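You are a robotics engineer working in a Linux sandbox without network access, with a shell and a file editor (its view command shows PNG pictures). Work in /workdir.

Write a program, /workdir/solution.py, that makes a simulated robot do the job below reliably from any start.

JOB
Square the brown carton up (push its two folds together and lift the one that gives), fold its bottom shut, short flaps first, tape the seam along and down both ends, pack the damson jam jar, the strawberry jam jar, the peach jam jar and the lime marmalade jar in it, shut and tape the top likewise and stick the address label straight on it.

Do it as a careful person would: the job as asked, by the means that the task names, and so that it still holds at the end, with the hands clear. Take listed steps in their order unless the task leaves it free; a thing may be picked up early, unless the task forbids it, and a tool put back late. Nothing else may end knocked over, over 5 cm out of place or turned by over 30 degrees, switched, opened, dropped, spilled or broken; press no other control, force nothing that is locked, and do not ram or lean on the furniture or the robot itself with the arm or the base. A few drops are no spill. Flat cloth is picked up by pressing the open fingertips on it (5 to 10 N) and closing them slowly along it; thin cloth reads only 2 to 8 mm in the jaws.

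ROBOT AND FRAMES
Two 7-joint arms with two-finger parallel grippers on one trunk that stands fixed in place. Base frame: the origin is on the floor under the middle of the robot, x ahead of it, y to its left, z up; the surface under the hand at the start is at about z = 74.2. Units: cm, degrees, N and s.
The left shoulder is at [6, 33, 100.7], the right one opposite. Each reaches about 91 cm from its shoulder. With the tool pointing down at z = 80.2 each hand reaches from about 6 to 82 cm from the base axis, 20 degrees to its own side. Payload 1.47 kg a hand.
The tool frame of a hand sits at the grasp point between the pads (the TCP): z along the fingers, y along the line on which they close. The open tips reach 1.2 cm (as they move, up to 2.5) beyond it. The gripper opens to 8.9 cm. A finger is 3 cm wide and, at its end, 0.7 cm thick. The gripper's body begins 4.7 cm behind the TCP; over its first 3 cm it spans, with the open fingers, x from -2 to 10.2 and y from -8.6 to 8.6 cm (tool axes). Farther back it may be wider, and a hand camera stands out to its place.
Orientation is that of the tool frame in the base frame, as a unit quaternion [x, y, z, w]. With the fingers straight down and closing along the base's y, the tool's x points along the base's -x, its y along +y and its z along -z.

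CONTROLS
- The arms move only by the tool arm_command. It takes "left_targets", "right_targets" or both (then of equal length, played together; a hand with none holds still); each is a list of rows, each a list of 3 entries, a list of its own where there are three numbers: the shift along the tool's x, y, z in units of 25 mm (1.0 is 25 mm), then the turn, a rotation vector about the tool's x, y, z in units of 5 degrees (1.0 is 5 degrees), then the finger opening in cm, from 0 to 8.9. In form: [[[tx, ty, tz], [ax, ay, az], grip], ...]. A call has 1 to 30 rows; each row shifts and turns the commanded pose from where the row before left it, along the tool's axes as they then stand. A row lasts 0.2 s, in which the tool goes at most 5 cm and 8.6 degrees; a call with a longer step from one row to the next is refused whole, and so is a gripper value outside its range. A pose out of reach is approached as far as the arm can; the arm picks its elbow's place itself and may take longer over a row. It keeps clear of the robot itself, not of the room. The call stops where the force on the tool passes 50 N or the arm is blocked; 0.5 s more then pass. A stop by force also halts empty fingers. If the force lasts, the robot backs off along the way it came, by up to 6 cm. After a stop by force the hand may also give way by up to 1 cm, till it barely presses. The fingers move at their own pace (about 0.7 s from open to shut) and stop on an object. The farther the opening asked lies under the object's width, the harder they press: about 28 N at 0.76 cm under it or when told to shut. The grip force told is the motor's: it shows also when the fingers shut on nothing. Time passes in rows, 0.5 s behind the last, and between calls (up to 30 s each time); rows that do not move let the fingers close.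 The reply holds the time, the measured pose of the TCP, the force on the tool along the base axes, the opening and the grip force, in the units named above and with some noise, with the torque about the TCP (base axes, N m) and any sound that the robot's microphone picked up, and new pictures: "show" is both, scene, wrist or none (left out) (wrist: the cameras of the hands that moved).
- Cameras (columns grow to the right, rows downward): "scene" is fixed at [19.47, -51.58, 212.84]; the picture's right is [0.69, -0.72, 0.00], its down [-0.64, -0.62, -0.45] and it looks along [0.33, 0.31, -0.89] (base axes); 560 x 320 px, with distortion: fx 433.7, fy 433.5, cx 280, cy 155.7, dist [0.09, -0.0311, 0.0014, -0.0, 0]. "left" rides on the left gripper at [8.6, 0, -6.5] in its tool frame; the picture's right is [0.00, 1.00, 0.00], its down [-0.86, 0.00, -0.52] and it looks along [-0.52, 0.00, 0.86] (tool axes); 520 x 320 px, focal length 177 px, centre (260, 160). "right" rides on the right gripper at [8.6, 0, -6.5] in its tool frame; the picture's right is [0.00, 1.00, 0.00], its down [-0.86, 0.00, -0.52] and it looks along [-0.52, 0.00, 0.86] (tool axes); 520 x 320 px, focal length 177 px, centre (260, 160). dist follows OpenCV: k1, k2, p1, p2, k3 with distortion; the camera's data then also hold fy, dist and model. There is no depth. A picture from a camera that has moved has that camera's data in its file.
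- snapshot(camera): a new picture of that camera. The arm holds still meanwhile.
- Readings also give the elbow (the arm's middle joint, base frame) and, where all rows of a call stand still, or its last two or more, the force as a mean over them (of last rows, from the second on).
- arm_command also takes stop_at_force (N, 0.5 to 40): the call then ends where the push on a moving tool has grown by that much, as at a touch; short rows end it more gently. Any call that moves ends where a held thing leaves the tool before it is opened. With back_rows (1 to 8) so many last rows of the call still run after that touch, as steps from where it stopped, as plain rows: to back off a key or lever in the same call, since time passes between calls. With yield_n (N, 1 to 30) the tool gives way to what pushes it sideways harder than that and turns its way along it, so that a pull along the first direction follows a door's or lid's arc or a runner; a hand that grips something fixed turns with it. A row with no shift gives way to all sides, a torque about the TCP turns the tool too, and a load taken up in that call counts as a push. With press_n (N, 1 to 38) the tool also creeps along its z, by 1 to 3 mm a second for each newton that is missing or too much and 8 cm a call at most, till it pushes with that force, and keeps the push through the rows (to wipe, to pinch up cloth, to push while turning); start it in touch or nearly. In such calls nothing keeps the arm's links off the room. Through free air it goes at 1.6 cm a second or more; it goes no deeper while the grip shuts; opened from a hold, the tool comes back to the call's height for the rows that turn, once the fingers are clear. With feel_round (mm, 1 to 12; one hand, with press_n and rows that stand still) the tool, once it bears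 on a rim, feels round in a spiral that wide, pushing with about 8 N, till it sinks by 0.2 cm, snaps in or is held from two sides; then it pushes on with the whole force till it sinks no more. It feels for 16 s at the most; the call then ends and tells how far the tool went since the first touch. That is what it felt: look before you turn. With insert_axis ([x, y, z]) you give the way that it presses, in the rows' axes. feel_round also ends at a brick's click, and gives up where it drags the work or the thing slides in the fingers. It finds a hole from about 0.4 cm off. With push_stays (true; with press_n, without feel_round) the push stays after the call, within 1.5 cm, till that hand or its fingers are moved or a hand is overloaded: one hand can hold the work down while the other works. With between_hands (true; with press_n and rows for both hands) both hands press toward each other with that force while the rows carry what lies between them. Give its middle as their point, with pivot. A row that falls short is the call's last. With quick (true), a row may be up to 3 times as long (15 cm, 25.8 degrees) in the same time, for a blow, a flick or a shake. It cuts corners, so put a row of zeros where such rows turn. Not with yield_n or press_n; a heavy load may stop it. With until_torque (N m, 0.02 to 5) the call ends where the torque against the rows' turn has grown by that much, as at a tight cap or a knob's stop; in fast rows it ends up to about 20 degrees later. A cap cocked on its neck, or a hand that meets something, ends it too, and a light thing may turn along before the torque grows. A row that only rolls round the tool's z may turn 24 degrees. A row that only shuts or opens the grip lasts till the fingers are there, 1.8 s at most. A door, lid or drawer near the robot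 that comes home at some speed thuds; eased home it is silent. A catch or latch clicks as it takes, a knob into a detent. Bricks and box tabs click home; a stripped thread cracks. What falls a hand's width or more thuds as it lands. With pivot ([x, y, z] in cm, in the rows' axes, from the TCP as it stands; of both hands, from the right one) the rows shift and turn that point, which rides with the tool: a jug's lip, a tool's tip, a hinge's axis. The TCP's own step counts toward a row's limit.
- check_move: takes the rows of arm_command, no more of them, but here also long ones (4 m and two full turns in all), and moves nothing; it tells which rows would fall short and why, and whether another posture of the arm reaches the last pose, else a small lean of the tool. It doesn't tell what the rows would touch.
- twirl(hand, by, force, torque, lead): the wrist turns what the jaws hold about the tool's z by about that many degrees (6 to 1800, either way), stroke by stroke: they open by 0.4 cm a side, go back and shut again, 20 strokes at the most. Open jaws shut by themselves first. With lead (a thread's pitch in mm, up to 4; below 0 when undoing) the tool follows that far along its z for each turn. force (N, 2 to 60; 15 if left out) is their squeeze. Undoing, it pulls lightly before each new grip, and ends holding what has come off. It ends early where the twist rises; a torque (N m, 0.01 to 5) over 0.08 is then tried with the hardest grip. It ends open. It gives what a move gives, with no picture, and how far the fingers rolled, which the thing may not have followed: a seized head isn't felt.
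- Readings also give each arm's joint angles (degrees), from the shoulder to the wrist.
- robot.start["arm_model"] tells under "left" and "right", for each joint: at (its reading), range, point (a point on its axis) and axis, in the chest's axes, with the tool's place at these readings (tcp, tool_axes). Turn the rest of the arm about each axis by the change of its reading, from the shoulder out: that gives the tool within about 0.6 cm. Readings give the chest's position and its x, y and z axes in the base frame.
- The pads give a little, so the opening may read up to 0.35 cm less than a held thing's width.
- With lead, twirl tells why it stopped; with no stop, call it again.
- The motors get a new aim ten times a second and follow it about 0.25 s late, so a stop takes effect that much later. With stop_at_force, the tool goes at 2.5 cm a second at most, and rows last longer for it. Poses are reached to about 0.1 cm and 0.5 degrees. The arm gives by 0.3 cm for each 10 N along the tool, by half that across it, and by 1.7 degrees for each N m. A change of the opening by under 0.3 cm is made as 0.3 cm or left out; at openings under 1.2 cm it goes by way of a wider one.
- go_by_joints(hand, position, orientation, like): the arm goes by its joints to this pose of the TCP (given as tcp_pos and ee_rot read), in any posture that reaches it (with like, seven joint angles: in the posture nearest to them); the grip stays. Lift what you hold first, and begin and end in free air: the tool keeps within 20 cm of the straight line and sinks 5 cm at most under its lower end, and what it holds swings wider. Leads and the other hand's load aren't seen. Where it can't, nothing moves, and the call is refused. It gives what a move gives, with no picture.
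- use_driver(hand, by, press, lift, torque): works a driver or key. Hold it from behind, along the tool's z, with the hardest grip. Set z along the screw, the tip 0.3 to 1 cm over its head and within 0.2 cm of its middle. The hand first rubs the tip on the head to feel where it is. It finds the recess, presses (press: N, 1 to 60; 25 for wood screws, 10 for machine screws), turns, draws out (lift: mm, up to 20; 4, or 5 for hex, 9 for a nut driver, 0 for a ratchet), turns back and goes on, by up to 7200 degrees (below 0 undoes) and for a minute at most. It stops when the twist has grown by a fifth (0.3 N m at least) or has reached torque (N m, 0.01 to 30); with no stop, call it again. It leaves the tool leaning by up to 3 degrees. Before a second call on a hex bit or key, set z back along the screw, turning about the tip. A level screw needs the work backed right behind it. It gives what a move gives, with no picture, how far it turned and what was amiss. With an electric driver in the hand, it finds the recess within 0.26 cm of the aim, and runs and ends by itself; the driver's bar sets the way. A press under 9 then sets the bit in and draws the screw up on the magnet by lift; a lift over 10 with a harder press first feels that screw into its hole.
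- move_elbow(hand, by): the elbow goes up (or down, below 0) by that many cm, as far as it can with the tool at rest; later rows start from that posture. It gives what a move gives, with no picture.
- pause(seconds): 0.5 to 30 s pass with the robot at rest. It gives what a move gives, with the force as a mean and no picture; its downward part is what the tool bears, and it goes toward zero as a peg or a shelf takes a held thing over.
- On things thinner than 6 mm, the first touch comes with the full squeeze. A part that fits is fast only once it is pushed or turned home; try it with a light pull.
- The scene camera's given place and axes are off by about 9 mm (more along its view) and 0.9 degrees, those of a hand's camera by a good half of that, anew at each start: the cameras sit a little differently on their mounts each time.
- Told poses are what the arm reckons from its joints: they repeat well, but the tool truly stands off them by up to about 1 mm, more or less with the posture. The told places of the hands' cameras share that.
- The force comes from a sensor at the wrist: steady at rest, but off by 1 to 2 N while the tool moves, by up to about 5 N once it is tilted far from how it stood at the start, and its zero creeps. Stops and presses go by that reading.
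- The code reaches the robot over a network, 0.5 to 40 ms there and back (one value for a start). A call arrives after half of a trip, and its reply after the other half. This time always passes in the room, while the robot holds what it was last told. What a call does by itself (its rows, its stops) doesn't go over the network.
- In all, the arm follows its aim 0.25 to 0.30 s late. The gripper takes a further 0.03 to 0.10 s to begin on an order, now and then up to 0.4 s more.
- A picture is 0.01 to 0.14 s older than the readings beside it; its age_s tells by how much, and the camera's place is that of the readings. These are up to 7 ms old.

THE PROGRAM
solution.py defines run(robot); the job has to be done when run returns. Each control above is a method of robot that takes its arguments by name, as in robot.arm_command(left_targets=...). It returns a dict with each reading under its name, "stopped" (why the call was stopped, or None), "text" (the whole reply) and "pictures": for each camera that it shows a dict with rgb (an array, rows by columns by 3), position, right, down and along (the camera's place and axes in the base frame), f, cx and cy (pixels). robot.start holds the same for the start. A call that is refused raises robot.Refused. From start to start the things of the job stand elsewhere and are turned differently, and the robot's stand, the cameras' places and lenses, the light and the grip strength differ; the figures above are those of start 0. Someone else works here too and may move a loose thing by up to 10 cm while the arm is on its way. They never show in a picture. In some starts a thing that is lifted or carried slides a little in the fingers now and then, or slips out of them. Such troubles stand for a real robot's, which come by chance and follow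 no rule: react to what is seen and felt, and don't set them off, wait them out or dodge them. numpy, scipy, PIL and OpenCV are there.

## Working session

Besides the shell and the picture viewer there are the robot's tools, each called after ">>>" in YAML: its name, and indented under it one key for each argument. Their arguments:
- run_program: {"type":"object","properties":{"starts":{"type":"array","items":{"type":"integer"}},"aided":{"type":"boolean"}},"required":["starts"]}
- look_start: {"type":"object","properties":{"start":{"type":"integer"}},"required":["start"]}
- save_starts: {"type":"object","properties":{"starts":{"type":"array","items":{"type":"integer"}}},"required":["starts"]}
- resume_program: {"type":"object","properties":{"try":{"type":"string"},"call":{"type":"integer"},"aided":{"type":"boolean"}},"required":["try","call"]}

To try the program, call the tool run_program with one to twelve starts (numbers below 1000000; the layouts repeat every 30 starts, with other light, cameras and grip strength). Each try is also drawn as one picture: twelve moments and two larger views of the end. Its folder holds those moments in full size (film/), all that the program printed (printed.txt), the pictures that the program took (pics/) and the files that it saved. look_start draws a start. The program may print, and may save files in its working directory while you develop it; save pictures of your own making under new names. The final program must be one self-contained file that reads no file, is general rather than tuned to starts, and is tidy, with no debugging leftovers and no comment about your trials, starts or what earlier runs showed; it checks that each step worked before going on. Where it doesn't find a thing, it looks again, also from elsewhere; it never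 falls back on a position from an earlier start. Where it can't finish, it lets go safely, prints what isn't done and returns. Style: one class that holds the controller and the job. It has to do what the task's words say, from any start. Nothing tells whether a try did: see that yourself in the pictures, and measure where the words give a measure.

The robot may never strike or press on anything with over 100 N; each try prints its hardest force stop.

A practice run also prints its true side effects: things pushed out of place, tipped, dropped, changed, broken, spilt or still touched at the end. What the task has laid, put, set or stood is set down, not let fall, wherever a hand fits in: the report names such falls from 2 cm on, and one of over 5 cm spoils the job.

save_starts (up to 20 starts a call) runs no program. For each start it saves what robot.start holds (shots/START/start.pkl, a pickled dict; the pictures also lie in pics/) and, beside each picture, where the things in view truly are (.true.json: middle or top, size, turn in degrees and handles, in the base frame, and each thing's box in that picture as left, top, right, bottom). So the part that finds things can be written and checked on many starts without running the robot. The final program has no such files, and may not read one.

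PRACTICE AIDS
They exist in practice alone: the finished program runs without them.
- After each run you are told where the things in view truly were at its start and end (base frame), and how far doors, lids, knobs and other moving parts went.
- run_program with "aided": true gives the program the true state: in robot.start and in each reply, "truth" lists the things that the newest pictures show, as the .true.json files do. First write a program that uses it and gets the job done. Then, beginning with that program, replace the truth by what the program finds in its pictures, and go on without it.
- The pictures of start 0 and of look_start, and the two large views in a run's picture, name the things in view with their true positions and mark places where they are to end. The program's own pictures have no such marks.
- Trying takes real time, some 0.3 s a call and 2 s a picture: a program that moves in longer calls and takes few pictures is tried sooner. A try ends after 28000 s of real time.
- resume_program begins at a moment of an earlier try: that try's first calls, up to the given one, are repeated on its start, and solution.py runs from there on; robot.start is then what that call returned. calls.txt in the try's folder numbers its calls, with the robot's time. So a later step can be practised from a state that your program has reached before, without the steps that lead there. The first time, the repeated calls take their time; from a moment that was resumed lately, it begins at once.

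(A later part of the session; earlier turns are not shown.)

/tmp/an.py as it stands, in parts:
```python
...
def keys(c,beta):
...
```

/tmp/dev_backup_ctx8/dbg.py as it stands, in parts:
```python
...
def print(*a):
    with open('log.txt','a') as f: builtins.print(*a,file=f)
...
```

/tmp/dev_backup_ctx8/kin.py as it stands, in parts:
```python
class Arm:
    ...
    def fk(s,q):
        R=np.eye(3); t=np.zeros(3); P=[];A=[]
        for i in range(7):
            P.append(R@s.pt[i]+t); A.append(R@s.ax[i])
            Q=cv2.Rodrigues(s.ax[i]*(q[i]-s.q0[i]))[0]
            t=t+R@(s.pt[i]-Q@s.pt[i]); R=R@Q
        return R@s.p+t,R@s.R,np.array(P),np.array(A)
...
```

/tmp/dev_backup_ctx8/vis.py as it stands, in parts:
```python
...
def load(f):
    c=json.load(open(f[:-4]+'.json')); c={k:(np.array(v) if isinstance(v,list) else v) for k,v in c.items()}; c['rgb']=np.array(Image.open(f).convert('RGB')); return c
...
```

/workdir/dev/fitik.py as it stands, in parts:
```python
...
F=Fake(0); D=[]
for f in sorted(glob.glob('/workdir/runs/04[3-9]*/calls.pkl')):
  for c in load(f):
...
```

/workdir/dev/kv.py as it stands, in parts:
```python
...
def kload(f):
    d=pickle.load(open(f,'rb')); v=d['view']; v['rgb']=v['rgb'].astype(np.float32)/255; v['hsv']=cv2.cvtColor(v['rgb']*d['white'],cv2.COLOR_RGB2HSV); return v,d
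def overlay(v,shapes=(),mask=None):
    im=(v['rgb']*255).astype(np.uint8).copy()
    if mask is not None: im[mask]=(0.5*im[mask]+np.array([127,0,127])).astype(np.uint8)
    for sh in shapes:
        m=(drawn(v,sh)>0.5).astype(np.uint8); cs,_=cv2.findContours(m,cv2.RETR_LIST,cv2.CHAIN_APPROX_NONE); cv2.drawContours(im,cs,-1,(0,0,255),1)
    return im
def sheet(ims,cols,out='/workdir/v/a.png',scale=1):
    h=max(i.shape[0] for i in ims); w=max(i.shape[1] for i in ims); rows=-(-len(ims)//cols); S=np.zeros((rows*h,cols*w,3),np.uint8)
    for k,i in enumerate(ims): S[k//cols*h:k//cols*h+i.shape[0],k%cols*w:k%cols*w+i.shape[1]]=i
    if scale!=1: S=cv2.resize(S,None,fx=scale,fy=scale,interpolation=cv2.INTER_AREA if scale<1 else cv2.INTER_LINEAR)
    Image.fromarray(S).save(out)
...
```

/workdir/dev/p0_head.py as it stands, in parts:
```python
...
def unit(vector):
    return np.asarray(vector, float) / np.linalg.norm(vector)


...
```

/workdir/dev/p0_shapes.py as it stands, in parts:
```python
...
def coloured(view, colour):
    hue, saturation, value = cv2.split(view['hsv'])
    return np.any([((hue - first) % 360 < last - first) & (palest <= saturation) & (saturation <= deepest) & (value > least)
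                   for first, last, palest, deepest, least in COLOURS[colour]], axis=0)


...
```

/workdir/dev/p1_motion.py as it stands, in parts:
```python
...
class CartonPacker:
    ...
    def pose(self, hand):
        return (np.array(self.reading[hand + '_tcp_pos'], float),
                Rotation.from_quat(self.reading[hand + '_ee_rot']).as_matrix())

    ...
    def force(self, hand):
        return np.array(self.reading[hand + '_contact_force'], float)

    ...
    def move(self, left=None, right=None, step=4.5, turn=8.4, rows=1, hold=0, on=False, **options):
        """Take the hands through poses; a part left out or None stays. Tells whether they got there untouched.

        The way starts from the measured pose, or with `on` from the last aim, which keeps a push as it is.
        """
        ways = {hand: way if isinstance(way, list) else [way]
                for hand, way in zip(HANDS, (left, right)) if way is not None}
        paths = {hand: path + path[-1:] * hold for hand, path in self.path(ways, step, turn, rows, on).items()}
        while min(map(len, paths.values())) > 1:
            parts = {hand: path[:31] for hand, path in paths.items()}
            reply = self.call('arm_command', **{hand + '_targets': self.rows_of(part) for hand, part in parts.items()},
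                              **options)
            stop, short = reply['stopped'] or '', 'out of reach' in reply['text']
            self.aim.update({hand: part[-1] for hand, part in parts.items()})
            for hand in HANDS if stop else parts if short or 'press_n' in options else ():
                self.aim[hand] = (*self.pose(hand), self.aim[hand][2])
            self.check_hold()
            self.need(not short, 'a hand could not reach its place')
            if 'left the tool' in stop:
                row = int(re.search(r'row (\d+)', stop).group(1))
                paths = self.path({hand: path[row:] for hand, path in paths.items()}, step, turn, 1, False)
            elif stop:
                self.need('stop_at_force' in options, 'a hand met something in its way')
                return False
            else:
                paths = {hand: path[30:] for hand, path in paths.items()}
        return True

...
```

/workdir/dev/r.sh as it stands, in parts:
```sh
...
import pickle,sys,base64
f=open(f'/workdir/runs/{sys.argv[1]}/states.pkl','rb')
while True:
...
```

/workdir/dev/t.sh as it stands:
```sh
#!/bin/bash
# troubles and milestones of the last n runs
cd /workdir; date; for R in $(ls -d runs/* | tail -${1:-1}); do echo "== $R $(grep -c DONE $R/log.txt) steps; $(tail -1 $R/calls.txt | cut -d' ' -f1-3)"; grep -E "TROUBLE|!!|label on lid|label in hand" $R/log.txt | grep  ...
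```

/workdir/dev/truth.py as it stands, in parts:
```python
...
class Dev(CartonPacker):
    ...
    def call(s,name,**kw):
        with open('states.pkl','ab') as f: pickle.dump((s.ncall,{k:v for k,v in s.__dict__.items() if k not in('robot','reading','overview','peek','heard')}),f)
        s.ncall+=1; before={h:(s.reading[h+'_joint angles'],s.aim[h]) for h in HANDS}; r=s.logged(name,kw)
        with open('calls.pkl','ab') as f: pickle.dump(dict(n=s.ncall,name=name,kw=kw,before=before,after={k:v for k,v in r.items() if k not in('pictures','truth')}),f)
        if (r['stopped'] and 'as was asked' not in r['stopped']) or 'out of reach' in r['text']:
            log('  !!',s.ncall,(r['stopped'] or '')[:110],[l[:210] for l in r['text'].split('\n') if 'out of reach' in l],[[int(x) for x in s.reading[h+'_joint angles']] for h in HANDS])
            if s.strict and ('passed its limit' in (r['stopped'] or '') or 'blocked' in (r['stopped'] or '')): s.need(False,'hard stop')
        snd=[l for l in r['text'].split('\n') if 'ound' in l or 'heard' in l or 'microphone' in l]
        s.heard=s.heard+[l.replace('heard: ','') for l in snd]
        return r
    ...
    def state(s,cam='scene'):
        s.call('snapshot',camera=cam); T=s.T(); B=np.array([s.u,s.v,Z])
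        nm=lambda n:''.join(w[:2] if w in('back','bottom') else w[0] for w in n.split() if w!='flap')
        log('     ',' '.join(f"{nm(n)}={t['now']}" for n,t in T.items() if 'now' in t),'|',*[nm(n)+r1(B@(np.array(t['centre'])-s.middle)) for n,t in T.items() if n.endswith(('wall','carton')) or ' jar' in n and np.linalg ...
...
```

>>> run_program:
  starts: [61,80,66,72]
  aided: true

```text
start 61: the program ran to its end; ended at 203 s after 99 calls; force stops 0; side effects: none; picture: runs/063_start61/film.png
truly, at the start (base frame, cm): brown carton middle [55.0, -16.0, 74.4], turned -90.0 degrees; damson jam jar middle [42.0, 15.0, 77.1], turned 100.0 degrees; brown carton inside top [51.0, -16.0, 81.5], turned -90.0 degrees; strawberry jam jar middle [50.8, 21.0, 77.1], turned 45.0 degrees; peach jam jar middle [43.5, 6.2, 77.1], turned -52.0 degrees; lime marmalade jar middle [57.2, 4.9, 77.1], turned -112.0 degrees; address label middle [66.0, 8.0, 81.5], turned -90.0 degrees; brown carton left bottom flap middle [47.3, -13.0, 75.0], turned to 0.0 degrees (shut 90.0, open 0.0); brown carton front bottom flap middle [46.9, -16.0, 74.4], turned to 0.0 degrees (shut 90.0, open 0.0); brown carton left wall middle [55.0, -13.0, 75.0], turned to 2.0 degrees (shut 90.0, open 0.0); brown carton back bottom flap middle [46.9, -30.0, 75.3], turned to 0.0 degrees (shut 90.0, open 0.0); brown carton left top flap middle [62.7, -13.0, 75.0], turned to 0.0 degrees (shut 90.0, open 0.0); brown carton back wall middle [55.0, -30.0, 75.3], turned to 178.0 degrees (shut 90.0, open 0.0); brown carton front top flap middle [63.1, -16.0, 74.4], turned to 0.0 degrees (shut 90.0, open 0.0); label feeder middle [68.6, 8.0, 77.7], turned -90.0 degrees; brown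 carton back top flap middle [63.1, -30.0, 75.3], turned to 0.0 degrees (shut 90.0, open 0.0)
truly, at the end (base frame, cm): brown carton middle [48.4, -22.9, 85.8], turned -90.0 degrees; damson jam jar middle [42.0, 15.0, 77.1], turned 100.0 degrees; brown carton inside top [55.6, -22.8, 89.8], turned -90.0 degrees; strawberry jam jar middle [50.8, 21.0, 77.1], turned 45.0 degrees; peach jam jar middle [43.5, 6.2, 77.1], turned -52.0 degrees; lime marmalade jar middle [57.2, 4.9, 77.1], turned -112.0 degrees; address label middle [66.0, 8.0, 81.5], turned -90.0 degrees; brown carton right bottom flap middle [55.6, -33.1, 93.6], turned to 0.2 degrees (shut 90.0, open 0.0); brown carton front bottom flap middle [48.4, -22.9, 94.0], turned to 0.1 degrees (shut 90.0, open 0.0); brown carton back bottom flap middle [62.8, -22.9, 94.0], turned to 0.0 degrees (shut 90.0, open 0.0); brown carton right wall middle [55.6, -33.1, 85.8], turned to 89.5 degrees (shut 90.0, open 0.0); brown carton left bottom flap middle [55.6, -12.7, 93.6], turned to 0.0 degrees (shut 90.0, open 0.0); brown carton back wall middle [62.8, -22.9, 85.8], turned to 90.5 degrees (shut 90.0, open 0.0); brown carton right top flap middle [55.6, -33.1, 78.1], turned to -0.0 degrees (shut 90.0, open 0.0); brown carton left wall middle [55.6, -12.7, 85.8], turned to 89.5 degrees (shut 90.0, open 0.0); brown carton front top flap middle [48.4, -22.9, 77.7], turned to 0.7 degrees (shut 90.0, open 0.0)
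truly, parts that move: brown carton left bottom flap turns from 90 (shut) to 0 (open) degrees: 0 at the start, 0 to 0 on the way, 0 at the end; brown carton front bottom flap turns from 90 (shut) to 0 (open) degrees: 0 at the start, 0 to 0.1 on the way, 0.1 at the end; brown carton left wall turns from 90 (shut) to 0 (open) degrees: 2 at the start, 2 to 135 on the way, 89.5 at the end; brown carton back bottom flap turns from 90 (shut) to 0 (open) degrees: 0 at the start, 0 to 0 on the way, 0 at the end; brown carton left top flap turns from 90 (shut) to 0 (open) degrees: 0 at the start, 0 to 0 on the way, -0 at the end; brown carton back wall turns from 90 (shut) to 0 (open) degrees: 178 at the start, 45 to 178 on the way, 90.5 at the end; brown carton front top flap turns from 90 (shut) to 0 (open) degrees: 0 at the start, 0 to 0.7 on the way, 0.7 at the end; brown carton back top flap turns from 90 (shut) to 0 (open) degrees: 0 at the start, -0.3 to 0.6 on the way, -0.3 at the end
Stopped because the carton is not to be seen as it should stand. Not done: standing it bottom up, shutting and taping its bottom, turning it over, opening it wide, packing the damson jam jar, packing the strawberry jam jar, packing the peach jam jar, packing the lime marmalade jar, shutting and taping its top, sticking the label on.

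start 80: the program ran to its end; ended at 355 s after 201 calls; force stops 0; side effects: jp gun is still touched; picture: runs/063_start80/film.png
truly, at the start (base frame, cm): brown carton middle [67.3, -26.8, 74.4], turned -88.0 degrees; damson jam jar middle [59.3, 4.7, 77.1], turned 158.0 degrees; brown carton inside top [63.3, -27.0, 81.5], turned -88.0 degrees; strawberry jam jar middle [58.8, -4.7, 77.1], turned -127.0 degrees; peach jam jar middle [66.9, 11.2, 77.1], turned -7.0 degrees; lime marmalade jar middle [69.8, -2.0, 77.1], turned 8.0 degrees; address label middle [80.7, -0.5, 81.5], turned -89.0 degrees; brown carton left bottom flap middle [59.4, -24.1, 75.0], turned to 0.0 degrees (shut 90.0, open 0.0); brown carton front bottom flap middle [59.1, -27.1, 74.4], turned to 0.0 degrees (shut 90.0, open 0.0); brown carton back bottom flap middle [59.6, -41.1, 75.3], turned to 0.0 degrees (shut 90.0, open 0.0); brown carton left wall middle [67.1, -23.8, 75.0], turned to 2.0 degrees (shut 90.0, open 0.0)
truly, at the end (base frame, cm): brown carton middle [59.4, -31.7, 85.8], turned -45.0 degrees; damson jam jar middle [59.3, 4.7, 77.1], turned 158.0 degrees; brown carton inside top [64.4, -26.6, 89.8], turned -45.0 degrees; strawberry jam jar middle [58.8, -4.7, 77.1], turned -127.0 degrees; peach jam jar middle [66.9, 11.2, 77.1], turned -7.0 degrees; lime marmalade jar middle [69.8, -2.0, 77.1], turned 8.0 degrees; address label middle [80.7, -0.5, 81.5], turned -89.0 degrees; red tape gun middle [59.6, -30.8, 117.7], turned 5.0 degrees; brown carton front bottom flap middle [61.9, -29.2, 90.4], turned to 90.2 degrees (shut 90.0, open 0.0); brown carton left bottom flap middle [59.8, -22.0, 90.0], turned to 89.9 degrees (shut 90.0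, open 0.0); brown carton back bottom flap middle [67.0, -24.1, 90.4], turned to 90.2 degrees (shut 90.0, open 0.0); brown carton left wall middle [57.2, -19.5, 85.8], turned to 89.8 degrees (shut 90.0, open 0.0); brown carton back wall middle [69.5, -21.5, 85.8], turned to 90.2 degrees (shut 90.0, open 0.0); brown carton front top flap middle [59.4, -31.8, 77.7], turned to -0.5 degrees (shut 90.0, open 0.0); brown carton left top flap middle [57.2, -19.5, 78.1], turned to -0.0 degrees (shut 90.0, open 0.0)
truly, parts that move: brown carton left bottom flap turns from 90 (shut) to 0 (open) degrees: 0 at the start, 0 to 102.1 on the way, 89.9 at the end; brown carton front bottom flap turns from 90 (shut) to 0 (open) degrees: 0 at the start, -0.4 to 90.3 on the way, 90.2 at the end; brown carton back bottom flap turns from 90 (shut) to 0 (open) degrees: 0 at the start, -0.2 to 90.4 on the way, 90.2 at the end; brown carton left wall turns from 90 (shut) to 0 (open) degrees: 2 at the start, 2 to 135 on the way, 89.8 at the end; brown carton back wall turns from 90 (shut) to 0 (open) degrees: 178 at the start, 45 to 178 on the way, 90.2 at the end; brown carton left top flap turns from 90 (shut) to 0 (open) degrees: 0 at the start, 0 to 0 on the way, -0 at the end; brown carton front top flap turns from 90 (shut) to 0 (open) degrees: 0 at the start, -0.8 to 1.3 on the way, -0.5 at the end; brown carton back top flap turns from 90 (shut) to 0 (open) degrees: 0 at the start, -0.2 to 2.2 on the way, 1.7 at the end
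Stopped because a hand could not reach its place. Not done: shutting and taping its bottom, turning it over, opening it wide, packing the damson jam jar, packing the strawberry jam jar, packing the peach jam jar, packing the lime marmalade jar, shutting and taping its top, sticking the label on.

start 66: the program ran to its end; ended at 914 s after 515 calls; force stops 0; side effects: jp label is still touched; picture: runs/063_start66/film.png
truly, at the start (base frame, cm): brown carton middle [60.0, -6.0, 74.4], turned -90.0 degrees; damson jam jar middle [49.4, 29.7, 77.1], turned -132.0 degrees; brown carton inside top [56.0, -6.0, 81.5], turned -90.0 degrees; strawberry jam jar middle [58.9, 31.1, 77.1], turned -117.0 degrees; peach jam jar middle [49.3, 10.7, 77.2], turned 39.0 degrees; lime marmalade jar middle [59.0, 13.5, 77.1], turned -90.0 degrees; address label middle [71.0, 18.0, 81.5], turned -90.0 degrees; brown carton back bottom flap middle [51.9, -20.0, 75.3], turned to 0.0 degrees (shut 90.0, open 0.0); brown carton front bottom flap middle [51.9, -6.0, 74.4], turned to 0.0 degrees (shut 90.0, open 0.0); brown carton left bottom flap middle [52.3, -3.0, 75.0], turned to 0.0 degrees (shut 90.0, open 0.0); brown carton back wall middle [60.0, -20.0, 75.3], turned to 178.0 degrees (shut 90.0, open 0.0); brown carton left wall middle [60.0, -3.0, 75.0], turned to 2.0 degrees (shut 90.0, open 0.0); brown carton back top flap middle [68.1, -20.0, 75.3], turned to 0.0 degrees (shut 90.0, open 0.0); brown carton front top flap middle [68.1, -6.0, 74.4], turned to 0.0 degrees (shut 90.0, open 0.0); brown carton left top flap middle [67.7, -3.0, 75.0], turned to 0.0 degrees (shut 90.0, open 0.0); label feeder middle [73.6, 18.0, 77.7], turned -90.0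 degrees
truly, at the end (base frame, cm): brown carton middle [61.1, -8.3, 78.9], turned -35.0 degrees; address label middle [39.5, 32.3, 106.4], turned -85.0 degrees; brown carton back top flap middle [55.1, -17.3, 83.5], turned to 90.1 degrees (shut 90.0, open 0.0); brown carton back wall middle [53.0, -20.2, 78.9], turned to 90.8 degrees (shut 90.0, open 0.0); brown carton right top flap middle [62.5, -18.1, 83.1], turned to 89.9 degrees (shut 90.0, open 0.0); brown carton left top flap middle [51.6, -10.4, 83.1], turned to 89.9 degrees (shut 90.0, open 0.0); brown carton front top flap middle [59.0, -11.2, 83.5], turned to 90.3 degrees (shut 90.0, open 0.0); red tape gun middle [63.5, -43.4, 76.9], turned 5.0 degrees; brown carton right wall middle [65.4, -20.1, 78.9], turned to 89.2 degrees (shut 90.0, open 0.0); brown carton left wall middle [48.7, -8.4, 78.9], turned to 89.2 degrees (shut 90.0, open 0.0)
truly, parts that move: brown carton back bottom flap turns from 90 (shut) to 0 (open) degrees: 0 at the start, 0 to 90.3 on the way, 90 at the end; brown carton front bottom flap turns from 90 (shut) to 0 (open) degrees: 0 at the start, -0.1 to 90.3 on the way, 90 at the end; brown carton left bottom flap turns from 90 (shut) to 0 (open) degrees: 0 at the start, 0 to 103.6 on the way, 89.7 at the end; brown carton back wall turns from 90 (shut) to 0 (open) degrees: 178 at the start, 45 to 178 on the way, 90.8 at the end; brown carton left wall turns from 90 (shut) to 0 (open) degrees: 2 at the start, 2 to 135 on the way, 89.2 at the end; brown carton back top flap turns from 90 (shut) to 0 (open) degrees: 0 at the start, -60.8 to 90.3 on the way, 90.1 at the end; brown carton front top flap turns from 90 (shut) to 0 (open) degrees: 0 at the start, -62.4 to 90.3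 on the way, 90.3 at the end; brown carton left top flap turns from 90 (shut) to 0 (open) degrees: 0 at the start, -3.2 to 90.5 on the way, 89.9 at the end
Stopped because the address label is not to be seen on its feeder. Not done: sticking the label on.

start 72: the program ran to its end; ended at 375 s after 229 calls; force stops 0; side effects: jp gun is still touched; picture: runs/063_start72/film.png
truly, at the start (base frame, cm): brown carton middle [60.9, -15.5, 74.4], turned -66.0 degrees; damson jam jar middle [54.4, 24.7, 77.1], turned -80.0 degrees; brown carton inside top [57.3, -17.1, 81.5], turned -66.0 degrees; strawberry jam jar middle [55.7, 6.3, 77.1], turned 39.0 degrees; peach jam jar middle [66.1, 25.8, 77.1], turned 80.0 degrees; lime marmalade jar middle [58.2, 15.3, 77.1], turned -108.0 degrees; address label middle [74.0, 12.6, 81.5], turned -83.0 degrees; brown carton left bottom flap middle [52.6, -15.9, 75.0], turned to 0.0 degrees (shut 90.0, open 0.0); brown carton front bottom flap middle [53.5, -18.8, 74.4], turned to 0.0 degrees (shut 90.0, open 0.0); brown carton left wall middle [59.7, -12.7, 75.0], turned to 2.0 degrees (shut 90.0, open 0.0); brown carton back bottom flap middle [59.2, -31.5, 75.3], turned to 0.0 degrees (shut 90.0, open 0.0); brown carton left top flap middle [66.7, -9.5, 75.0], turned to 0.0 degrees (shut 90.0, open 0.0); brown carton back wall middle [66.6, -28.2, 75.3], turned to 178.0 degrees (shut 90.0, open 0.0); brown carton front top flap middle [68.3, -12.1, 74.4], turned to 0.0 degrees (shut 90.0, open 0.0); brown carton back top flap middle [74.0, -24.9, 75.3], turned to 0.0 degrees (shut 90.0, open 0.0); label feeder middle [76.6, 12.9, 77.7], turned -83.0 degrees
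truly, at the end (base frame, cm): brown carton middle [56.2, -25.8, 85.8], turned -37.0 degrees; damson jam jar middle [54.4, 24.7, 77.1], turned -80.0 degrees; brown carton inside top [60.5, -20.1, 89.8], turned -37.0 degrees; strawberry jam jar middle [55.7, 6.3, 77.1], turned 39.0 degrees; peach jam jar middle [66.1, 25.8, 77.1], turned 80.0 degrees; lime marmalade jar middle [58.2, 15.3, 77.1], turned -108.0 degrees; address label middle [74.0, 12.6, 81.5], turned -83.0 degrees; red tape gun middle [56.8, -25.9, 117.7], turned 6.0 degrees; brown carton front bottom flap middle [58.4, -23.0, 90.4], turned to 90.2 degrees (shut 90.0, open 0.0); brown carton left bottom flap middle [55.3, -16.2, 90.0], turned to 89.9 degrees (shut 90.0, open 0.0); brown carton back bottom flap middle [62.8, -17.3, 90.4], turned to 90.2 degrees (shut 90.0, open 0.0); brown carton left wall middle [52.5, -14.0, 85.8], turned to 89.4 degrees (shut 90.0, open 0.0); brown carton back wall middle [65.0, -14.4, 85.8], turned to 90.6 degrees (shut 90.0, open 0.0); brown carton front top flap middle [56.2, -25.8, 77.7], turned to -0.0 degrees (shut 90.0, open 0.0); brown carton left top flap middle [52.5, -14.0, 78.1], turned to 0.0 degrees (shut 90.0, open 0.0)
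truly, parts that move: brown carton left bottom flap turns from 90 (shut) to 0 (open) degrees: 0 at the start, 0 to 103.8 on the way, 89.9 at the end; brown carton front bottom flap turns from 90 (shut) to 0 (open) degrees: 0 at the start, 0 to 90.3 on the way, 90.2 at the end; brown carton left wall turns from 90 (shut) to 0 (open) degrees: 2 at the start, 2 to 135 on the way, 89.4 at the end; brown carton back bottom flap turns from 90 (shut) to 0 (open) degrees: 0 at the start, 0 to 90.3 on the way, 90.2 at the end; brown carton left top flap turns from 90 (shut) to 0 (open) degrees: 0 at the start, 0 to 0 on the way, 0 at the end; brown carton back wall turns from 90 (shut) to 0 (open) degrees: 178 at the start, 45 to 178 on the way, 90.6 at the end; brown carton front top flap turns from 90 (shut) to 0 (open) degrees: 0 at the start, -0.3 to 1.3 on the way, -0 at the end; brown carton back top flap turns from 90 (shut) to 0 (open) degrees: 0 at the start, -0.3 to 1.7 on the way, 1.6 at the end
Stopped because the carton is not to be seen as it should stand. Not done: shutting and taping its bottom, turning it over, opening it wide, packing the damson jam jar, packing the strawberry jam jar, packing the peach jam jar, packing the lime marmalade jar, shutting and taping its top, sticking the label on.
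```

```bash
cd /workdir && dev/t.sh 4
```

```text
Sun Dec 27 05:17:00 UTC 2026
== runs/063_start61 2 steps; 99 202.5 s
64 TROUBLE the carton is not to be seen as it should stand
78 TROUBLE the carton is not to be seen as it should stand
92 TROUBLE the carton is not to be seen as it should stand
Stopped because the carton is not to be seen as it should stand. Not done: standing it bottom up, shutting and taping its bottom, turning it over, opening it wide, packing the damson jam jar, packing the strawberry jam jar, packing the peach jam jar,
== runs/063_start66 11 steps; 506 913.9 s
  !! 23 stopped in row 2 (right hand): the held thing left the tool [] [[-8, -29, 1, 119, 0, 90, -6], [-114, -34, 126, 110, 35, 52, -6]]
  !! 216 go_by_joints the robot refused a move (it found no way there; nothing moved)
  !! 438 go_by_joints the robot refused a move (it found no way there; nothing moved)
  !! 440 go_by_joints the robot refused a move (it found no way there; nothing moved)
  !! 442 go_by_joints the robot refused a move (it found no way there; nothing moved)
  !! 444 go_by_joints the robot refused a move (it found no way there; nothing moved)
  !! 447 go_by_joints the robot refused a move (it found no way there; nothing moved)
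  !! 449 go_by_joints the robot refused a move (it found no way there; nothing moved)
  !! 451 go_by_joints the robot refused a move (it found no way there; nothing moved)
  !! 453 go_by_joints the robot refused a move (it found no way there; nothing moved)
478 label in hand 0
478 TROUBLE the label is not in the fingers
493 TROUBLE the address label is not to be seen on its feeder
508 TROUBLE the address label is not to be seen on its feeder
Stopped because the address label is not to be seen on its feeder. Not done: sticking the label on.
== runs/063_start72 3 steps; 219 374.7 s
  !! 178 go_by_joints the robot refused a move (it found no way there; nothing moved)
  !! 180 go_by_joints the robot refused a move (it found no way there; nothing moved)
  !! 182 go_by_joints the robot refused a move (it found no way there; nothing moved)
  !! 184 go_by_joints the robot refused a move (it found no way there; nothing moved)
  !! 187 go_by_joints the robot refused a move (it found no way there; nothing moved)
  !! 189 go_by_joints the robot refused a move (it found no way there; nothing moved)
  !! 191 go_by_joints the robot refused a move (it found no way there; nothing moved)
  !! 192  ['right hand out of reach, approached as far as the arm can: row 3 (row 3: joint 6 at its end (1 is at the shoulder); short by 0.9 cm and 4.0 degrees)'] [[-7, -29, 1, 119, 1, 90, -6], [149, 
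192 TROUBLE a hand could not reach its place
  !! 194 go_by_joints the robot refused a move (it found no way there; nothing moved)
  !! 195  ['right hand out of reach, approached as far as the arm can: row 1 (row 1: joint 6 at its end (1 is at the shoulder); short by 1.1 cm and 4.0 degrees)'] [[-7, -29, 1, 119, 1, 90, -6], [144, 
195 TROUBLE a hand could not reach its place
  !! 197 go_by_joints the robot refused a move (it found no way there; nothing moved)
  !! 199 go_by_joints the robot refused a move (it found no way there; nothing moved)
  !! 200  ['right hand out of reach, approached as far as the arm can: row 1 (row 1: joint 6 at its end (1 is at the shoulder); short by 2.0 cm and 7.0 degrees)'] [[-7, -29, 1, 119, 1, 90, -6], [145, 
200 TROUBLE a hand could not reach its place
200 TROUBLE a hand could not reach its place
212 TROUBLE the carton is not to be seen as it should stand
224 TROUBLE the carton is not to be seen as it should stand
Stopped because the carton is not to be seen as it should stand. Not done: shutting and taping its bottom, turning it over, opening it wide, packing the damson jam jar, packing the strawberry jam jar, packing the peach jam jar, packing the lime marma
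== runs/063_start80 3 steps; 196 355.2 s
  !! 106 go_by_joints the robot refused a move (it found no way there; nothing moved)
  !! 167 go_by_joints the robot refused a move (it found no way there; nothing moved)
  !! 169 go_by_joints the robot refused a move (it found no way there; nothing moved)
  !! 171 go_by_joints the robot refused a move (it found no way there; nothing moved)
  !! 173 go_by_joints the robot refused a move (it found no way there; nothing moved)
  !! 174  ['right hand out of reach, approached as far as the arm can: row 1 (row 1: the arm is stretched; short by 0.5 cm and 0.0 degrees)'] [[2, 34, 30, 84, 52, 36, -13], [158, -55, -72, 24, 97, -73
174 TROUBLE a hand could not reach its place
  !! 185  ['right hand out of reach, approached as far as the arm can: row 3 (row 3: joint 6 at its end (1 is at the shoulder); short by 1.8 cm and 3.0 degrees)'] [[-7, -29, 1, 119, 0, 90, -6], [158, 
185 TROUBLE a hand could not reach its place
  !! 196  ['right hand out of reach, approached as far as the arm can: row 3 (row 3: joint 6 at its end (1 is at the shoulder); short by 1.8 cm and 3.0 degrees)'] [[-7, -29, 1, 119, 0, 90, -6], [159, 
196 TROUBLE a hand could not reach its place
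Stopped because a hand could not reach its place. Not done: shutting and taping its bottom, turning it over, opening it wide, packing the damson jam jar, packing the strawberry jam jar, packing the peach jam jar, packing the lime marmalade jar, shutt
```

```bash
cd /workdir && sed -E 's/ L\[.*//' runs/063_start61/log.txt | sed -n '/^5[0-9] /,/^64 T/p' | cut -c1-140; python3 - <<'E'
exec(open('dev/kv.py').read())
ims=[]
for f in ['runs/063_start61/k058_right.pkl']+sorted(glob.glob('runs/063_start61/k06*'))[:1]+sorted(glob.glob('runs/063_start66/k47[0-9]*'))[-1:]+sorted(glob.glob('runs/063_start72/k2*'))[:1]:
    try: v,d=kload(f)
    except Exception as e: print(e); continue
    print(f); ims+=[overlay(v),overlay(v,mask=coloured(v,'card'))]
sheet(ims,2)
E
```

```text
51 down
      rw=89.7 lw=89.7 lbo=0.0 rbo=-0.0 rt=-0.0 lt=-0.0 baw=90.3 babo=0.0 bat=0.6 | bc[-0.0,-7.4,0.0] rw[10.2,-0.2,0.0] lw[-10.2,-0.2,0.0] ba
58 carton fit lying [ 56.08 -21.15 -85.77  -0.06   0.     0.1 ] 0.49
58 carton fit lying [ 56.19 -21.1  -84.95   0.24   0.     0.1 ] 0.49
58 carton fit lying [ 56.11 -19.97 -85.72  -0.04   0.     0.04] 0.51
58 carton fit lying [45.03 51.14  3.92 -0.11  0.01  0.  ] 0.85
58 carton fit lying [ 46.39  49.85 -88.16   0.06  -0.03   0.  ] 0.86
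58 carton fit on flaps [ 55.84 -22.81 -90.39   1.07  -0.18  -0.04] 0.87
58 carton fit on flaps [ 55.84 -22.82 -90.4    1.14  -0.18  -0.03] 0.87
58 carton fit on flaps [ 55.84 -22.82 -90.35   1.08  -0.19  -0.05] 0.87
58 carton fit on flaps [ 45.17  45.29 -37.09 -22.41   0.     0.  ] 0.7
58 carton fit on flaps [  51.4    44.19 -149.76   54.56   -0.01    0.  ] 0.8
60 carton fit lying [ 56.06 -20.08 -85.63   0.24   0.     0.08] 0.48
60 carton fit lying [ 55.95 -19.2  -88.94  -0.68   0.     0.11] 0.52
60 carton fit lying [ 55.95 -19.13 -89.16   0.51  -0.     0.1 ] 0.52
60 carton fit lying [45.28 51.18  1.92 -0.04  0.01  0.  ] 0.85
60 carton fit lying [ 46.38  49.86 -88.68   0.03  -0.03   0.  ] 0.86
60 carton fit on flaps [ 55.85 -22.85 -90.26   0.92  -0.41  -0.15] 0.85
60 carton fit on flaps [ 55.86 -22.84 -90.2    0.79  -0.38  -0.09] 0.85
60 carton fit on flaps [ 55.86 -22.84 -89.89   0.41  -0.43  -0.1 ] 0.85
60 carton fit on flaps [ 46.76  46.83   2.   -10.67   0.     0.01] 0.84
60 carton fit on flaps [  52.71   39.8  -176.32   87.73   -0.     -0.  ] 0.84
62 carton fit lying [ 58.15 -22.39 -77.5   -0.57  -0.    -0.  ] 0.44
62 carton fit lying [ 58.2  -22.58 -77.74  -0.41   0.     0.  ] 0.44
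62 carton fit lying [ 57.82 -21.43 -94.87   0.46  -0.    -0.01] 0.44
62 carton fit lying [ 55.53  53.33 -75.35   0.04   0.01   0.  ] 0.74
62 carton fit lying [ 51.65  51.75 -59.07   0.67   0.02   0.  ] 0.68
62 carton fit on flaps [ 56.   -22.91 -89.09  -0.    -0.12  -0.03] 0.85
62 carton fit on flaps [ 55.99 -22.9  -89.34   0.12  -0.16  -0.03] 0.85
62 carton fit on flaps [ 55.99 -22.89 -89.86  -0.73  -0.16  -0.04] 0.85
62 carton fit on flaps [50.6  44.49 -2.54 86.88 -0.01 -0.01] 0.77
62 carton fit on flaps [ 55.65  42.98  -8.22 -90.26  -0.03  -0.02] 0.79
64 carton fit lying [ 56.08 -16.28 -97.86   1.03   0.     0.11] 0.54
64 carton fit lying [  60.37   36.31 -135.9     2.03   -0.      0.11] 0.55
64 carton fit lying [ 59.83  36.23 -55.86   1.57   0.1    0.01] 0.55
64 carton fit lying [ 56.08 -16.24 -98.58   1.09  -0.     0.02] 0.54
64 carton fit lying [ 56.06 -16.31 -97.99   0.87   0.     0.02] 0.54
64 carton fit on flaps [ 55.78 -22.75 -90.64   1.78  -0.09  -0.02] 0.86
64 carton fit on flaps [  56.37   21.87 -150.99   -1.19    0.06    0.  ] 0.43
64 carton fit on flaps [ 58.19  19.97 -57.61  42.37   0.     0.02] 0.39
64 carton fit on flaps [ 55.78 -22.75 -90.6    1.66  -0.09  -0.02] 0.86
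64 carton fit on flaps [ 55.78 -22.74 -90.55   1.51  -0.1   -0.02] 0.86
64 TROUBLE the carton is not to be seen as it should stand
runs/063_start61/k058_right.pkl
runs/063_start61/k060_right.pkl
runs/063_start66/k478_right.pkl
runs/063_start72/k206_right.pkl
```

View /workdir/v/a.png

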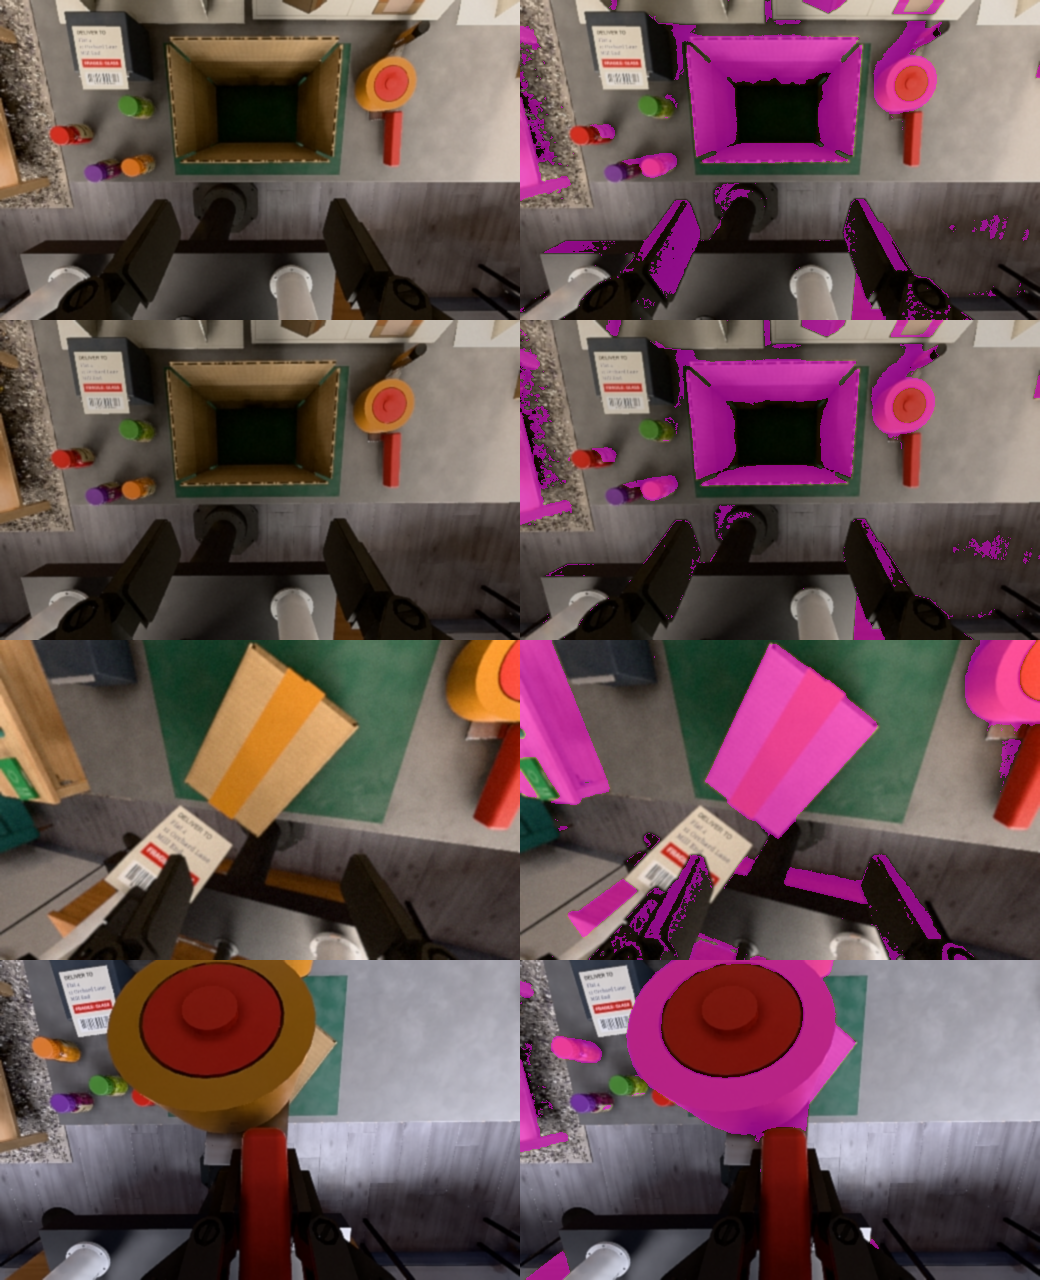

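```bash
cd /workdir && cat > dev/j.py <<'E'
# j.py run first last : right arm joints per call
import pickle,sys,numpy as np,glob
f=open(glob.glob('/workdir/runs/'+sys.argv[1]+'*')[0]+'/calls.pkl','rb'); h=sys.argv[4] if len(sys.argv)>4 else 'right'
while True:
    try: d=pickle.load(f)
    except EOFError: break
    if int(sys.argv[2])<=d['n']<=int(sys.argv[3]) and d['name']!='snapshot':
        a=d['after']; print(d['n'],d['name'][:6],len(d['kw'].get(h+'_targets',[])) or '',str([int(x) for x in a[h+'_joint angles']]).replace(' ',''),'e',np.round(a[h+'_elbow']).astype(int),'p',np.round(a[h+'_tcp_pos']).astype(int),'F',np.round(a[h+'_contact_force']).astype(int),(a['stopped'] or '')[:30])
E
grep -E "gun level|half way|down near|cut " runs/063_start72/log.txt | cut -c1-20; python3 dev/j.py 063_start72 104 190 | awk 'NR<12 || NR%4==0 || NR>56' | cut -c1-110
```

```text
116 gun level L[-4.3
139 half way L[-4.3,
167 down near wall L
174 cut L[0.1,5.8,5.
105 arm_co 17 [1,-1,-1,105,17,66,-3] e [ 11 -33 130] p [ 57 -27 106] F [0 0 0] 
107 go_by_  [-1,-13,-2,102,0,90,-3] e [  4 -33 130] p [ 46 -36 114] F [0 0 0] 
108 arm_co 6 [-5,-2,-17,123,16,34,-35] e [ 10 -35 130] p [ 57 -52  99] F [0 0 0] 
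110 go_by_  [-53,17,35,97,-7,59,-17] e [ 16 -41 127] p [ 61 -54  99] F [0 0 0] 
111 arm_co 5 [-70,32,50,128,10,-6,-46] e [ 16 -49 124] p [ 62 -54  85] F [0 0 0] 
113 arm_co 1 [-67,37,46,127,8,-11,-47] e [ 17 -51 122] p [ 62 -54  82] F [0 0 0] 
114 arm_co 2 [-64,45,43,126,6,-16,-49] e [ 19 -53 119] p [ 62 -54  77] F [0 0 0] 
115 arm_co 1 [-64,45,43,126,6,-16,-49] e [ 19 -53 119] p [ 62 -54  77] F [0 0 0] 
116 arm_co 7 [-46,16,27,96,-5,59,-18] e [ 16 -41 128] p [ 60 -54  99] F [ 0  0 -4] 
118 go_by_  [-9,0,11,102,30,30,96] e [ 11 -33 130] p [ 69 -27 121] F [ 0  0 -4] 
119 arm_co 6 [-10,22,2,72,37,64,107] e [ 22 -36 126] p [ 74 -31 115] F [ 0  0 -4] 
121 arm_co 9 [-9,20,4,90,42,51,98] e [ 21 -35 126] p [ 73 -30 104] F [ 0  0 -4] 
125 arm_co 5 [-8,15,4,95,42,48,99] e [ 19 -34 128] p [ 71 -28 106] F [ 4 -3 -4] 
129 arm_co 4 [-7,11,3,93,38,51,103] e [ 17 -34 128] p [ 70 -28 111] F [ 2 -2 -3] 
133 arm_co 4 [-3,-1,6,110,37,35,99] e [ 11 -33 130] p [ 66 -25 112] F [ 1 -2  1] 
137 arm_co 5 [-2,-6,8,116,37,33,101] e [  8 -32 130] p [ 63 -22 112] F [ 1 -1  5] 
141 arm_co  [0,-11,10,122,37,31,104] e [  5 -32 130] p [ 60 -20 112] F [ 0 -1  5] 
145 arm_co  [0,-11,10,122,37,31,104] e [  5 -32 130] p [ 60 -20 112] F [0 0 5] 
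149 arm_co 11 [0,-19,15,132,35,23,107] e [  1 -32 130] p [ 56 -17 111] F [ 0 -1  4] 
153 arm_co 7 [-6,-41,46,154,30,2,125] e [-10 -27 125] p [ 45  -8 108] F [0 0 4] 
157 arm_co 3 [-1,-45,43,158,0,3,155] e [-12 -29 124] p [ 42  -6 107] F [-2  2 -1] 
161 arm_co 3 [-6,-50,54,161,0,0,160] e [-14 -26 122] p [ 40  -5 105] F [-2  2 -4] 
165 arm_co 5 [-11,-48,58,163,-7,-6,170] e [-13 -24 122] p [ 41  -5 101] F [-4  3 -4] 
166 arm_co 5 [-14,-49,62,164,-6,-9,171] e [-13 -23 122] p [ 41  -5 100] F [-4  3 -4] 
167 arm_co 4 [-17,-48,66,165,-5,-12,173] e [-12 -22 122] p [41 -5 98] F [-4  3 -4] 
168 move_e  [-17,-10,86,152,78,-42,88] e [  3 -26 130] p [41 -5 98] F [-3  2 -4] 
169 arm_co 6 [-3,-18,66,151,83,-27,83] e [ -1 -28 129] p [ 42  -6 100] F [-3  2 -4] 
170 arm_co 4 [-1,-21,59,148,92,-20,73] e [ -2 -28 129] p [ 43  -7 100] F [-8  5  0] 
171 arm_co 3 [4,-19,52,143,104,-19,59] e [ -1 -29 129] p [ 43  -7 101] F [-9  6  1] 
172 arm_co 3 [12,-17,41,140,113,-19,47] e [  0 -31 130] p [ 44  -7 102] F [-7  5  0] 
173 arm_co 3 [21,-15,29,136,123,-20,34] e [  2 -32 130] p [ 44  -8 102] F [-7  6  2] 
174 arm_co 8 [4,-18,59,145,101,-26,67] e [ -1 -29 129] p [ 40  -5 101] F [ 0  0 -4] 
176 arm_co  [4,-18,59,145,101,-26,66] e [ -1 -29 129] p [ 40  -5 101] F [ 0  0 -4] 
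177 arm_co 5 [33,-15,17,106,143,-45,0] e [  3 -33 130] p [ 43  -7 119] F [ 0  0 -4] 
179 arm_co 2 [36,-12,0,100,155,-40,-20] e [  5 -33 131] p [ 49 -12 120] F [ 0  0 -4] 
181 arm_co 3 [118,-8,-96,83,168,-41,-45] e [ 13 -35 130] p [ 59 -20 120] F [ 0  0 -4] 
183 arm_co 3 [156,-40,-109,40,138,-63,-47] e [ 27 -37 122] p [ 69 -27 120] F [-1  0 -4] 
185 arm_co 1 [157,-41,-110,38,137,-63,-48] e [ 27 -36 122] p [ 70 -27 121] F [ 0  0 -4] 
186 go_by_  [157,-41,-110,38,137,-63,-48] e [ 27 -36 122] p [ 70 -27 121] F [ 0  0 -4] 
188 arm_co 6 [147,-47,-101,42,131,-74,-88] e [ 28 -40 120] p [ 67 -36 114] F [ 0  0 -4] 
190 arm_co 6 [146,-56,-98,35,120,-87,-132] e [ 30 -42 116] p [ 64 -44 107] F [ 0  0 -4] 
```

```bash
cd /workdir && cat dev/kin.py | head -40; for r in 063_start66 063_start80 059_start0 058_start0; do echo $r; for n in $(grep -E "^[0-9]+ cut " runs/$r/log.txt | cut -d' ' -f1); do python3 dev/j.py $r $n $((n+9)) | cut -c1-90; echo; done; done; python3 dev/j.py 063_start80 100 110
```

```text
class Arm:
    def __init__(s,model,chest_p,chest_R):
        s.q0=np.radians(model['at']); s.lo,s.hi=np.radians(model['range']).T
        s.pt=np.array(model['point'])@chest_R+chest_p
        s.ax=np.array([unit(a) for a in model['axis']])@chest_R
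        s.p=np.array(model['tcp'])@chest_R+chest_p; s.R=(np.array(model['tool_axes'])@chest_R).T
        u,_,vt=np.linalg.svd(s.R); s.R=u@vt
    def fk(s,q):
        R=np.eye(3); t=np.zeros(3); P=[];A=[]
        for i in range(7):
            P.append(R@s.pt[i]+t); A.append(R@s.ax[i])
            Q=cv2.Rodrigues(s.ax[i]*(q[i]-s.q0[i]))[0]
            t=t+R@(s.pt[i]-Q@s.pt[i]); R=R@Q
        return R@s.p+t,R@s.R,np.array(P),np.array(A)
    def ik(s,p,R,q,iters=60,center=0.0):
        q=np.array(q,float)
        for it in range(iters):
            pp,RR,P,A=s.fk(q)
            e=np.r_[(p-pp)/30,cv2.Rodrigues(R@RR.T)[0].ravel()]
            err=np.linalg.norm(e)
            if err<5e-4 and it>0: break
            J=np.vstack([np.cross(A,pp-P).T/30,A.T])
            Ji=J.T@np.linalg.inv(J@J.T+2e-4*np.eye(6))
            dq=Ji@e
            if center and it==0: dq+=(np.eye(7)-Ji@J)@(center*(np.maximum(0,s.lo+0.45-q)-np.maximum(0,q-s.hi+0.45)))
            m=np.abs(dq).max(); q=np.clip(q+dq*min(1,0.1/max(m,1e-9)),s.lo,s.hi)
        return q,err
063_start66
161 arm_co 8 [5,-43,54,163,19,-2,150] e [-12 -30 124] p [ 36  -1 101] F [ 0  0 -4] 
163 arm_co  [5,-43,54,163,19,-2,150] e [-12 -31 124] p [ 36  -1 101] F [ 0  1 -4] 
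164 arm_co 5 [8,-47,31,140,13,26,137] e [-13 -33 124] p [ 39  -3 119] F [ 0  0 -4] 
165 go_by_  [-24,-3,33,105,33,29,94] e [ 10 -31 130] p [ 67 -20 120] F [ 0  0 -4] 
166 go_by_  [-24,-3,33,104,33,30,94] e [ 10 -32 130] p [ 67 -20 121] F [ 0  0 -4] 
167 go_by_  [-62,0,47,115,2,54,-16] e [ 11 -35 130] p [ 56 -46  99] F [ 0  1 -4] 
168 arm_co 6 [-73,43,64,139,36,-27,-74] e [ 17 -53 120] p [ 58 -45  80] F [ 0  1 -4] 
169 arm_co 6 [-73,51,62,140,30,-32,-74] e [ 18 -55 117] p [ 58 -45  77] F [ 0  1 -1] 
170 arm_co 1 [-72,49,61,139,32,-31,-74] e [ 18 -54 118] p [ 58 -45  77] F [0 0 0] 

434 arm_co 6 [-66,-4,145,150,79,-44,96] e [  6 -26 130] p [36  0 94] F [ 0  0 -4] 
436 arm_co  [-66,-4,145,150,79,-44,96] e [  6 -26 130] p [36  0 94] F [ 0  0 -4] 
437 arm_co 5 [-67,16,145,123,107,-57,39] e [ 10 -36 130] p [ 38  -2 113] F [ 1  0 -4] 
439 arm_co 2 [-71,22,137,121,107,-51,29] e [ 12 -39 129] p [ 45  -6 113] F [ 0  0 -4] 
441 arm_co 3 [-64,28,116,109,112,-44,6] e [ 15 -42 128] p [ 55 -14 113] F [ 0  0 -5] 
443 arm_co 3 [-45,43,98,83,113,-52,-17] e [ 24 -43 122] p [ 66 -21 114] F [ 0  0 -4] 

063_start80
163 arm_co 8 [27,-9,28,150,74,-33,87] e [  5 -31 130] p [ 46  -9 101] F [ 0  0 -4] 
165 arm_co  [27,-9,28,150,74,-33,87] e [  5 -31 130] p [ 46  -9 101] F [ 0  0 -4] 
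166 arm_co 5 [39,-14,4,108,137,-40,2] e [  4 -34 130] p [ 49 -11 119] F [ 0  0 -4] 
168 arm_co 2 [44,-10,-15,100,153,-34,-21] e [  6 -34 130] p [ 54 -17 119] F [-1  1 -3] 
170 arm_co 3 [120,-14,-101,80,162,-38,-43] e [ 15 -38 129] p [ 63 -26 120] F [ 0  0 -4] 
172 arm_co 3 [158,-55,-72,24,97,-73,-50] e [ 29 -37 119] p [ 72 -35 120] F [-1  0 -4] 

059_start0
160 arm_co 8 [0,-44,52,162,9,0,159] e [-12 -29 124] p [ 38  -4 101] F [ 1  0 -4] 
162 arm_co  [0,-45,52,162,9,0,159] e [-12 -29 124] p [ 38  -4 101] F [ 1  0 -4] 
163 arm_co 5 [3,-48,31,139,10,29,140] e [-13 -31 124] p [ 41  -6 120] F [ 1  0 -4] 
164 go_by_  [-24,-4,28,104,27,31,99] e [  9 -32 130] p [ 68 -25 121] F [ 1  0 -4] 
165 go_by_  [-24,-4,28,104,27,31,99] e [  9 -32 130] p [ 68 -25 121] F [ 1  0 -4] 
166 go_by_  [-59,4,39,111,0,55,-20] e [ 12 -37 130] p [ 56 -51  99] F [ 0  0 -4] 
167 arm_co 6 [-78,43,63,137,34,-20,-77] e [ 15 -54 120] p [ 58 -50  80] F [ 0  0 -4] 
168 arm_co 6 [-78,50,61,136,31,-24,-80] e [ 15 -56 118] p [ 58 -51  77] F [ 0  0 -1] 
169 arm_co 1 [-78,50,61,136,31,-24,-80] e [ 15 -56 117] p [ 58 -51  77] F [0 0 0] 

058_start0
419 arm_co 7 [5,3,65,151,76,-47,92] e [ 10 -28 130] p [39 -4 94] F [ 1  0 -4] 
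421 arm_co  [5,3,65,151,76,-47,92] e [ 10 -28 130] p [39 -4 94] F [ 1  0 -4] 
422 arm_co 5 [26,-17,29,119,135,-38,15] e [  1 -32 130] p [ 42  -6 113] F [ 0  0 -5] 

101 arm_co 1 [-66,48,39,98,17,12,-67] e [ 19 -54 117] p [ 66 -69  82] F [0 0 1] 
102 arm_co 2 [-66,55,39,98,16,7,-70] e [ 20 -56 114] p [ 66 -69  77] F [0 0 0] 
103 arm_co 1 [-66,55,39,98,16,7,-70] e [ 20 -56 114] p [ 66 -69  77] F [-1 -1  3] 
104 arm_co 7 [-40,38,13,62,-3,72,-30] e [ 24 -47 121] p [ 64 -69  99] F [-1  0 -5] 
107 arm_co 6 [-37,21,13,81,11,59,5] e [ 19 -42 126] p [ 67 -58 106] F [ 0  0 -4] 
108 go_by_  [22,5,-28,97,42,30,86] e [ 13 -33 130] p [ 72 -35 120] F [-1  0 -4] 
109 arm_co 6 [5,30,-32,66,60,71,100] e [ 25 -34 124] p [ 76 -39 114] F [-1  0 -4] 
```

```bash
cd /workdir && python3 - <<'E'
exec(open('dev/kv.py').read()); exec(open('dev/kin.py').read())
st=pickle.load(open('shots/12/start.pkl','rb')); A=Arm(st['arm_model']['right'],np.array(st['chest position']),np.array(st['chest axes']))
print(st['arm_model']['right'].keys()); print({k:np.round(v,1).tolist() for k,v in st['arm_model']['right'].items()})
def dev(a,b):
    P=np.array([A.fk(np.radians(q))[0] for q in np.linspace(a,b,21)]); L=np.linspace(P[0],P[-1],21); d=unit(P[-1]-P[0]); off=(P-P[0])-np.outer((P-P[0])@d,d)
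    print('dev same-t %.1f  line %.1f sink %.1f'%(np.linalg.norm(P-L,axis=1).max(),np.linalg.norm(off,axis=1).max(),min(P[0,2],P[-1,2])-P[:,2].min()),'mid',P[10].round())
T=[-9,0,11,102,30,30,96]
for a in ([33,-15,17,106,143,-45,0],[36,-12,0,100,155,-40,-20],[-67,16,145,123,107,-57,39],[39,-14,4,108,137,-40,2],[26,-17,29,119,135,-38,15],[8,-47,31,140,13,26,137]): 
    dev(a,T); m=(np.array(a)+T)/2; dev(a,m); dev(m,T); print()
dev([-40,38,13,62,-3,72,-30],[22,5,-28,97,42,30,86])
E
```

```text
dict_keys(['at', 'range', 'point', 'axis', 'slides', 'tcp', 'tool_axes'])Traceback (most recent call last):
  File "<stdin>", line 3, in <module>
    return _wrapfunc(a, 'round', decimals=decimals, out=out)
    return _wrapit(obj, method, *args, **kwds)
    result = getattr(arr, method)(*args, **kwds)
numpy._core._exceptions._UFuncOutputCastingError: Cannot cast ufunc 'multiply' output from dtype('float64') to dtype('bool') with casting rule 'same_kind'
```

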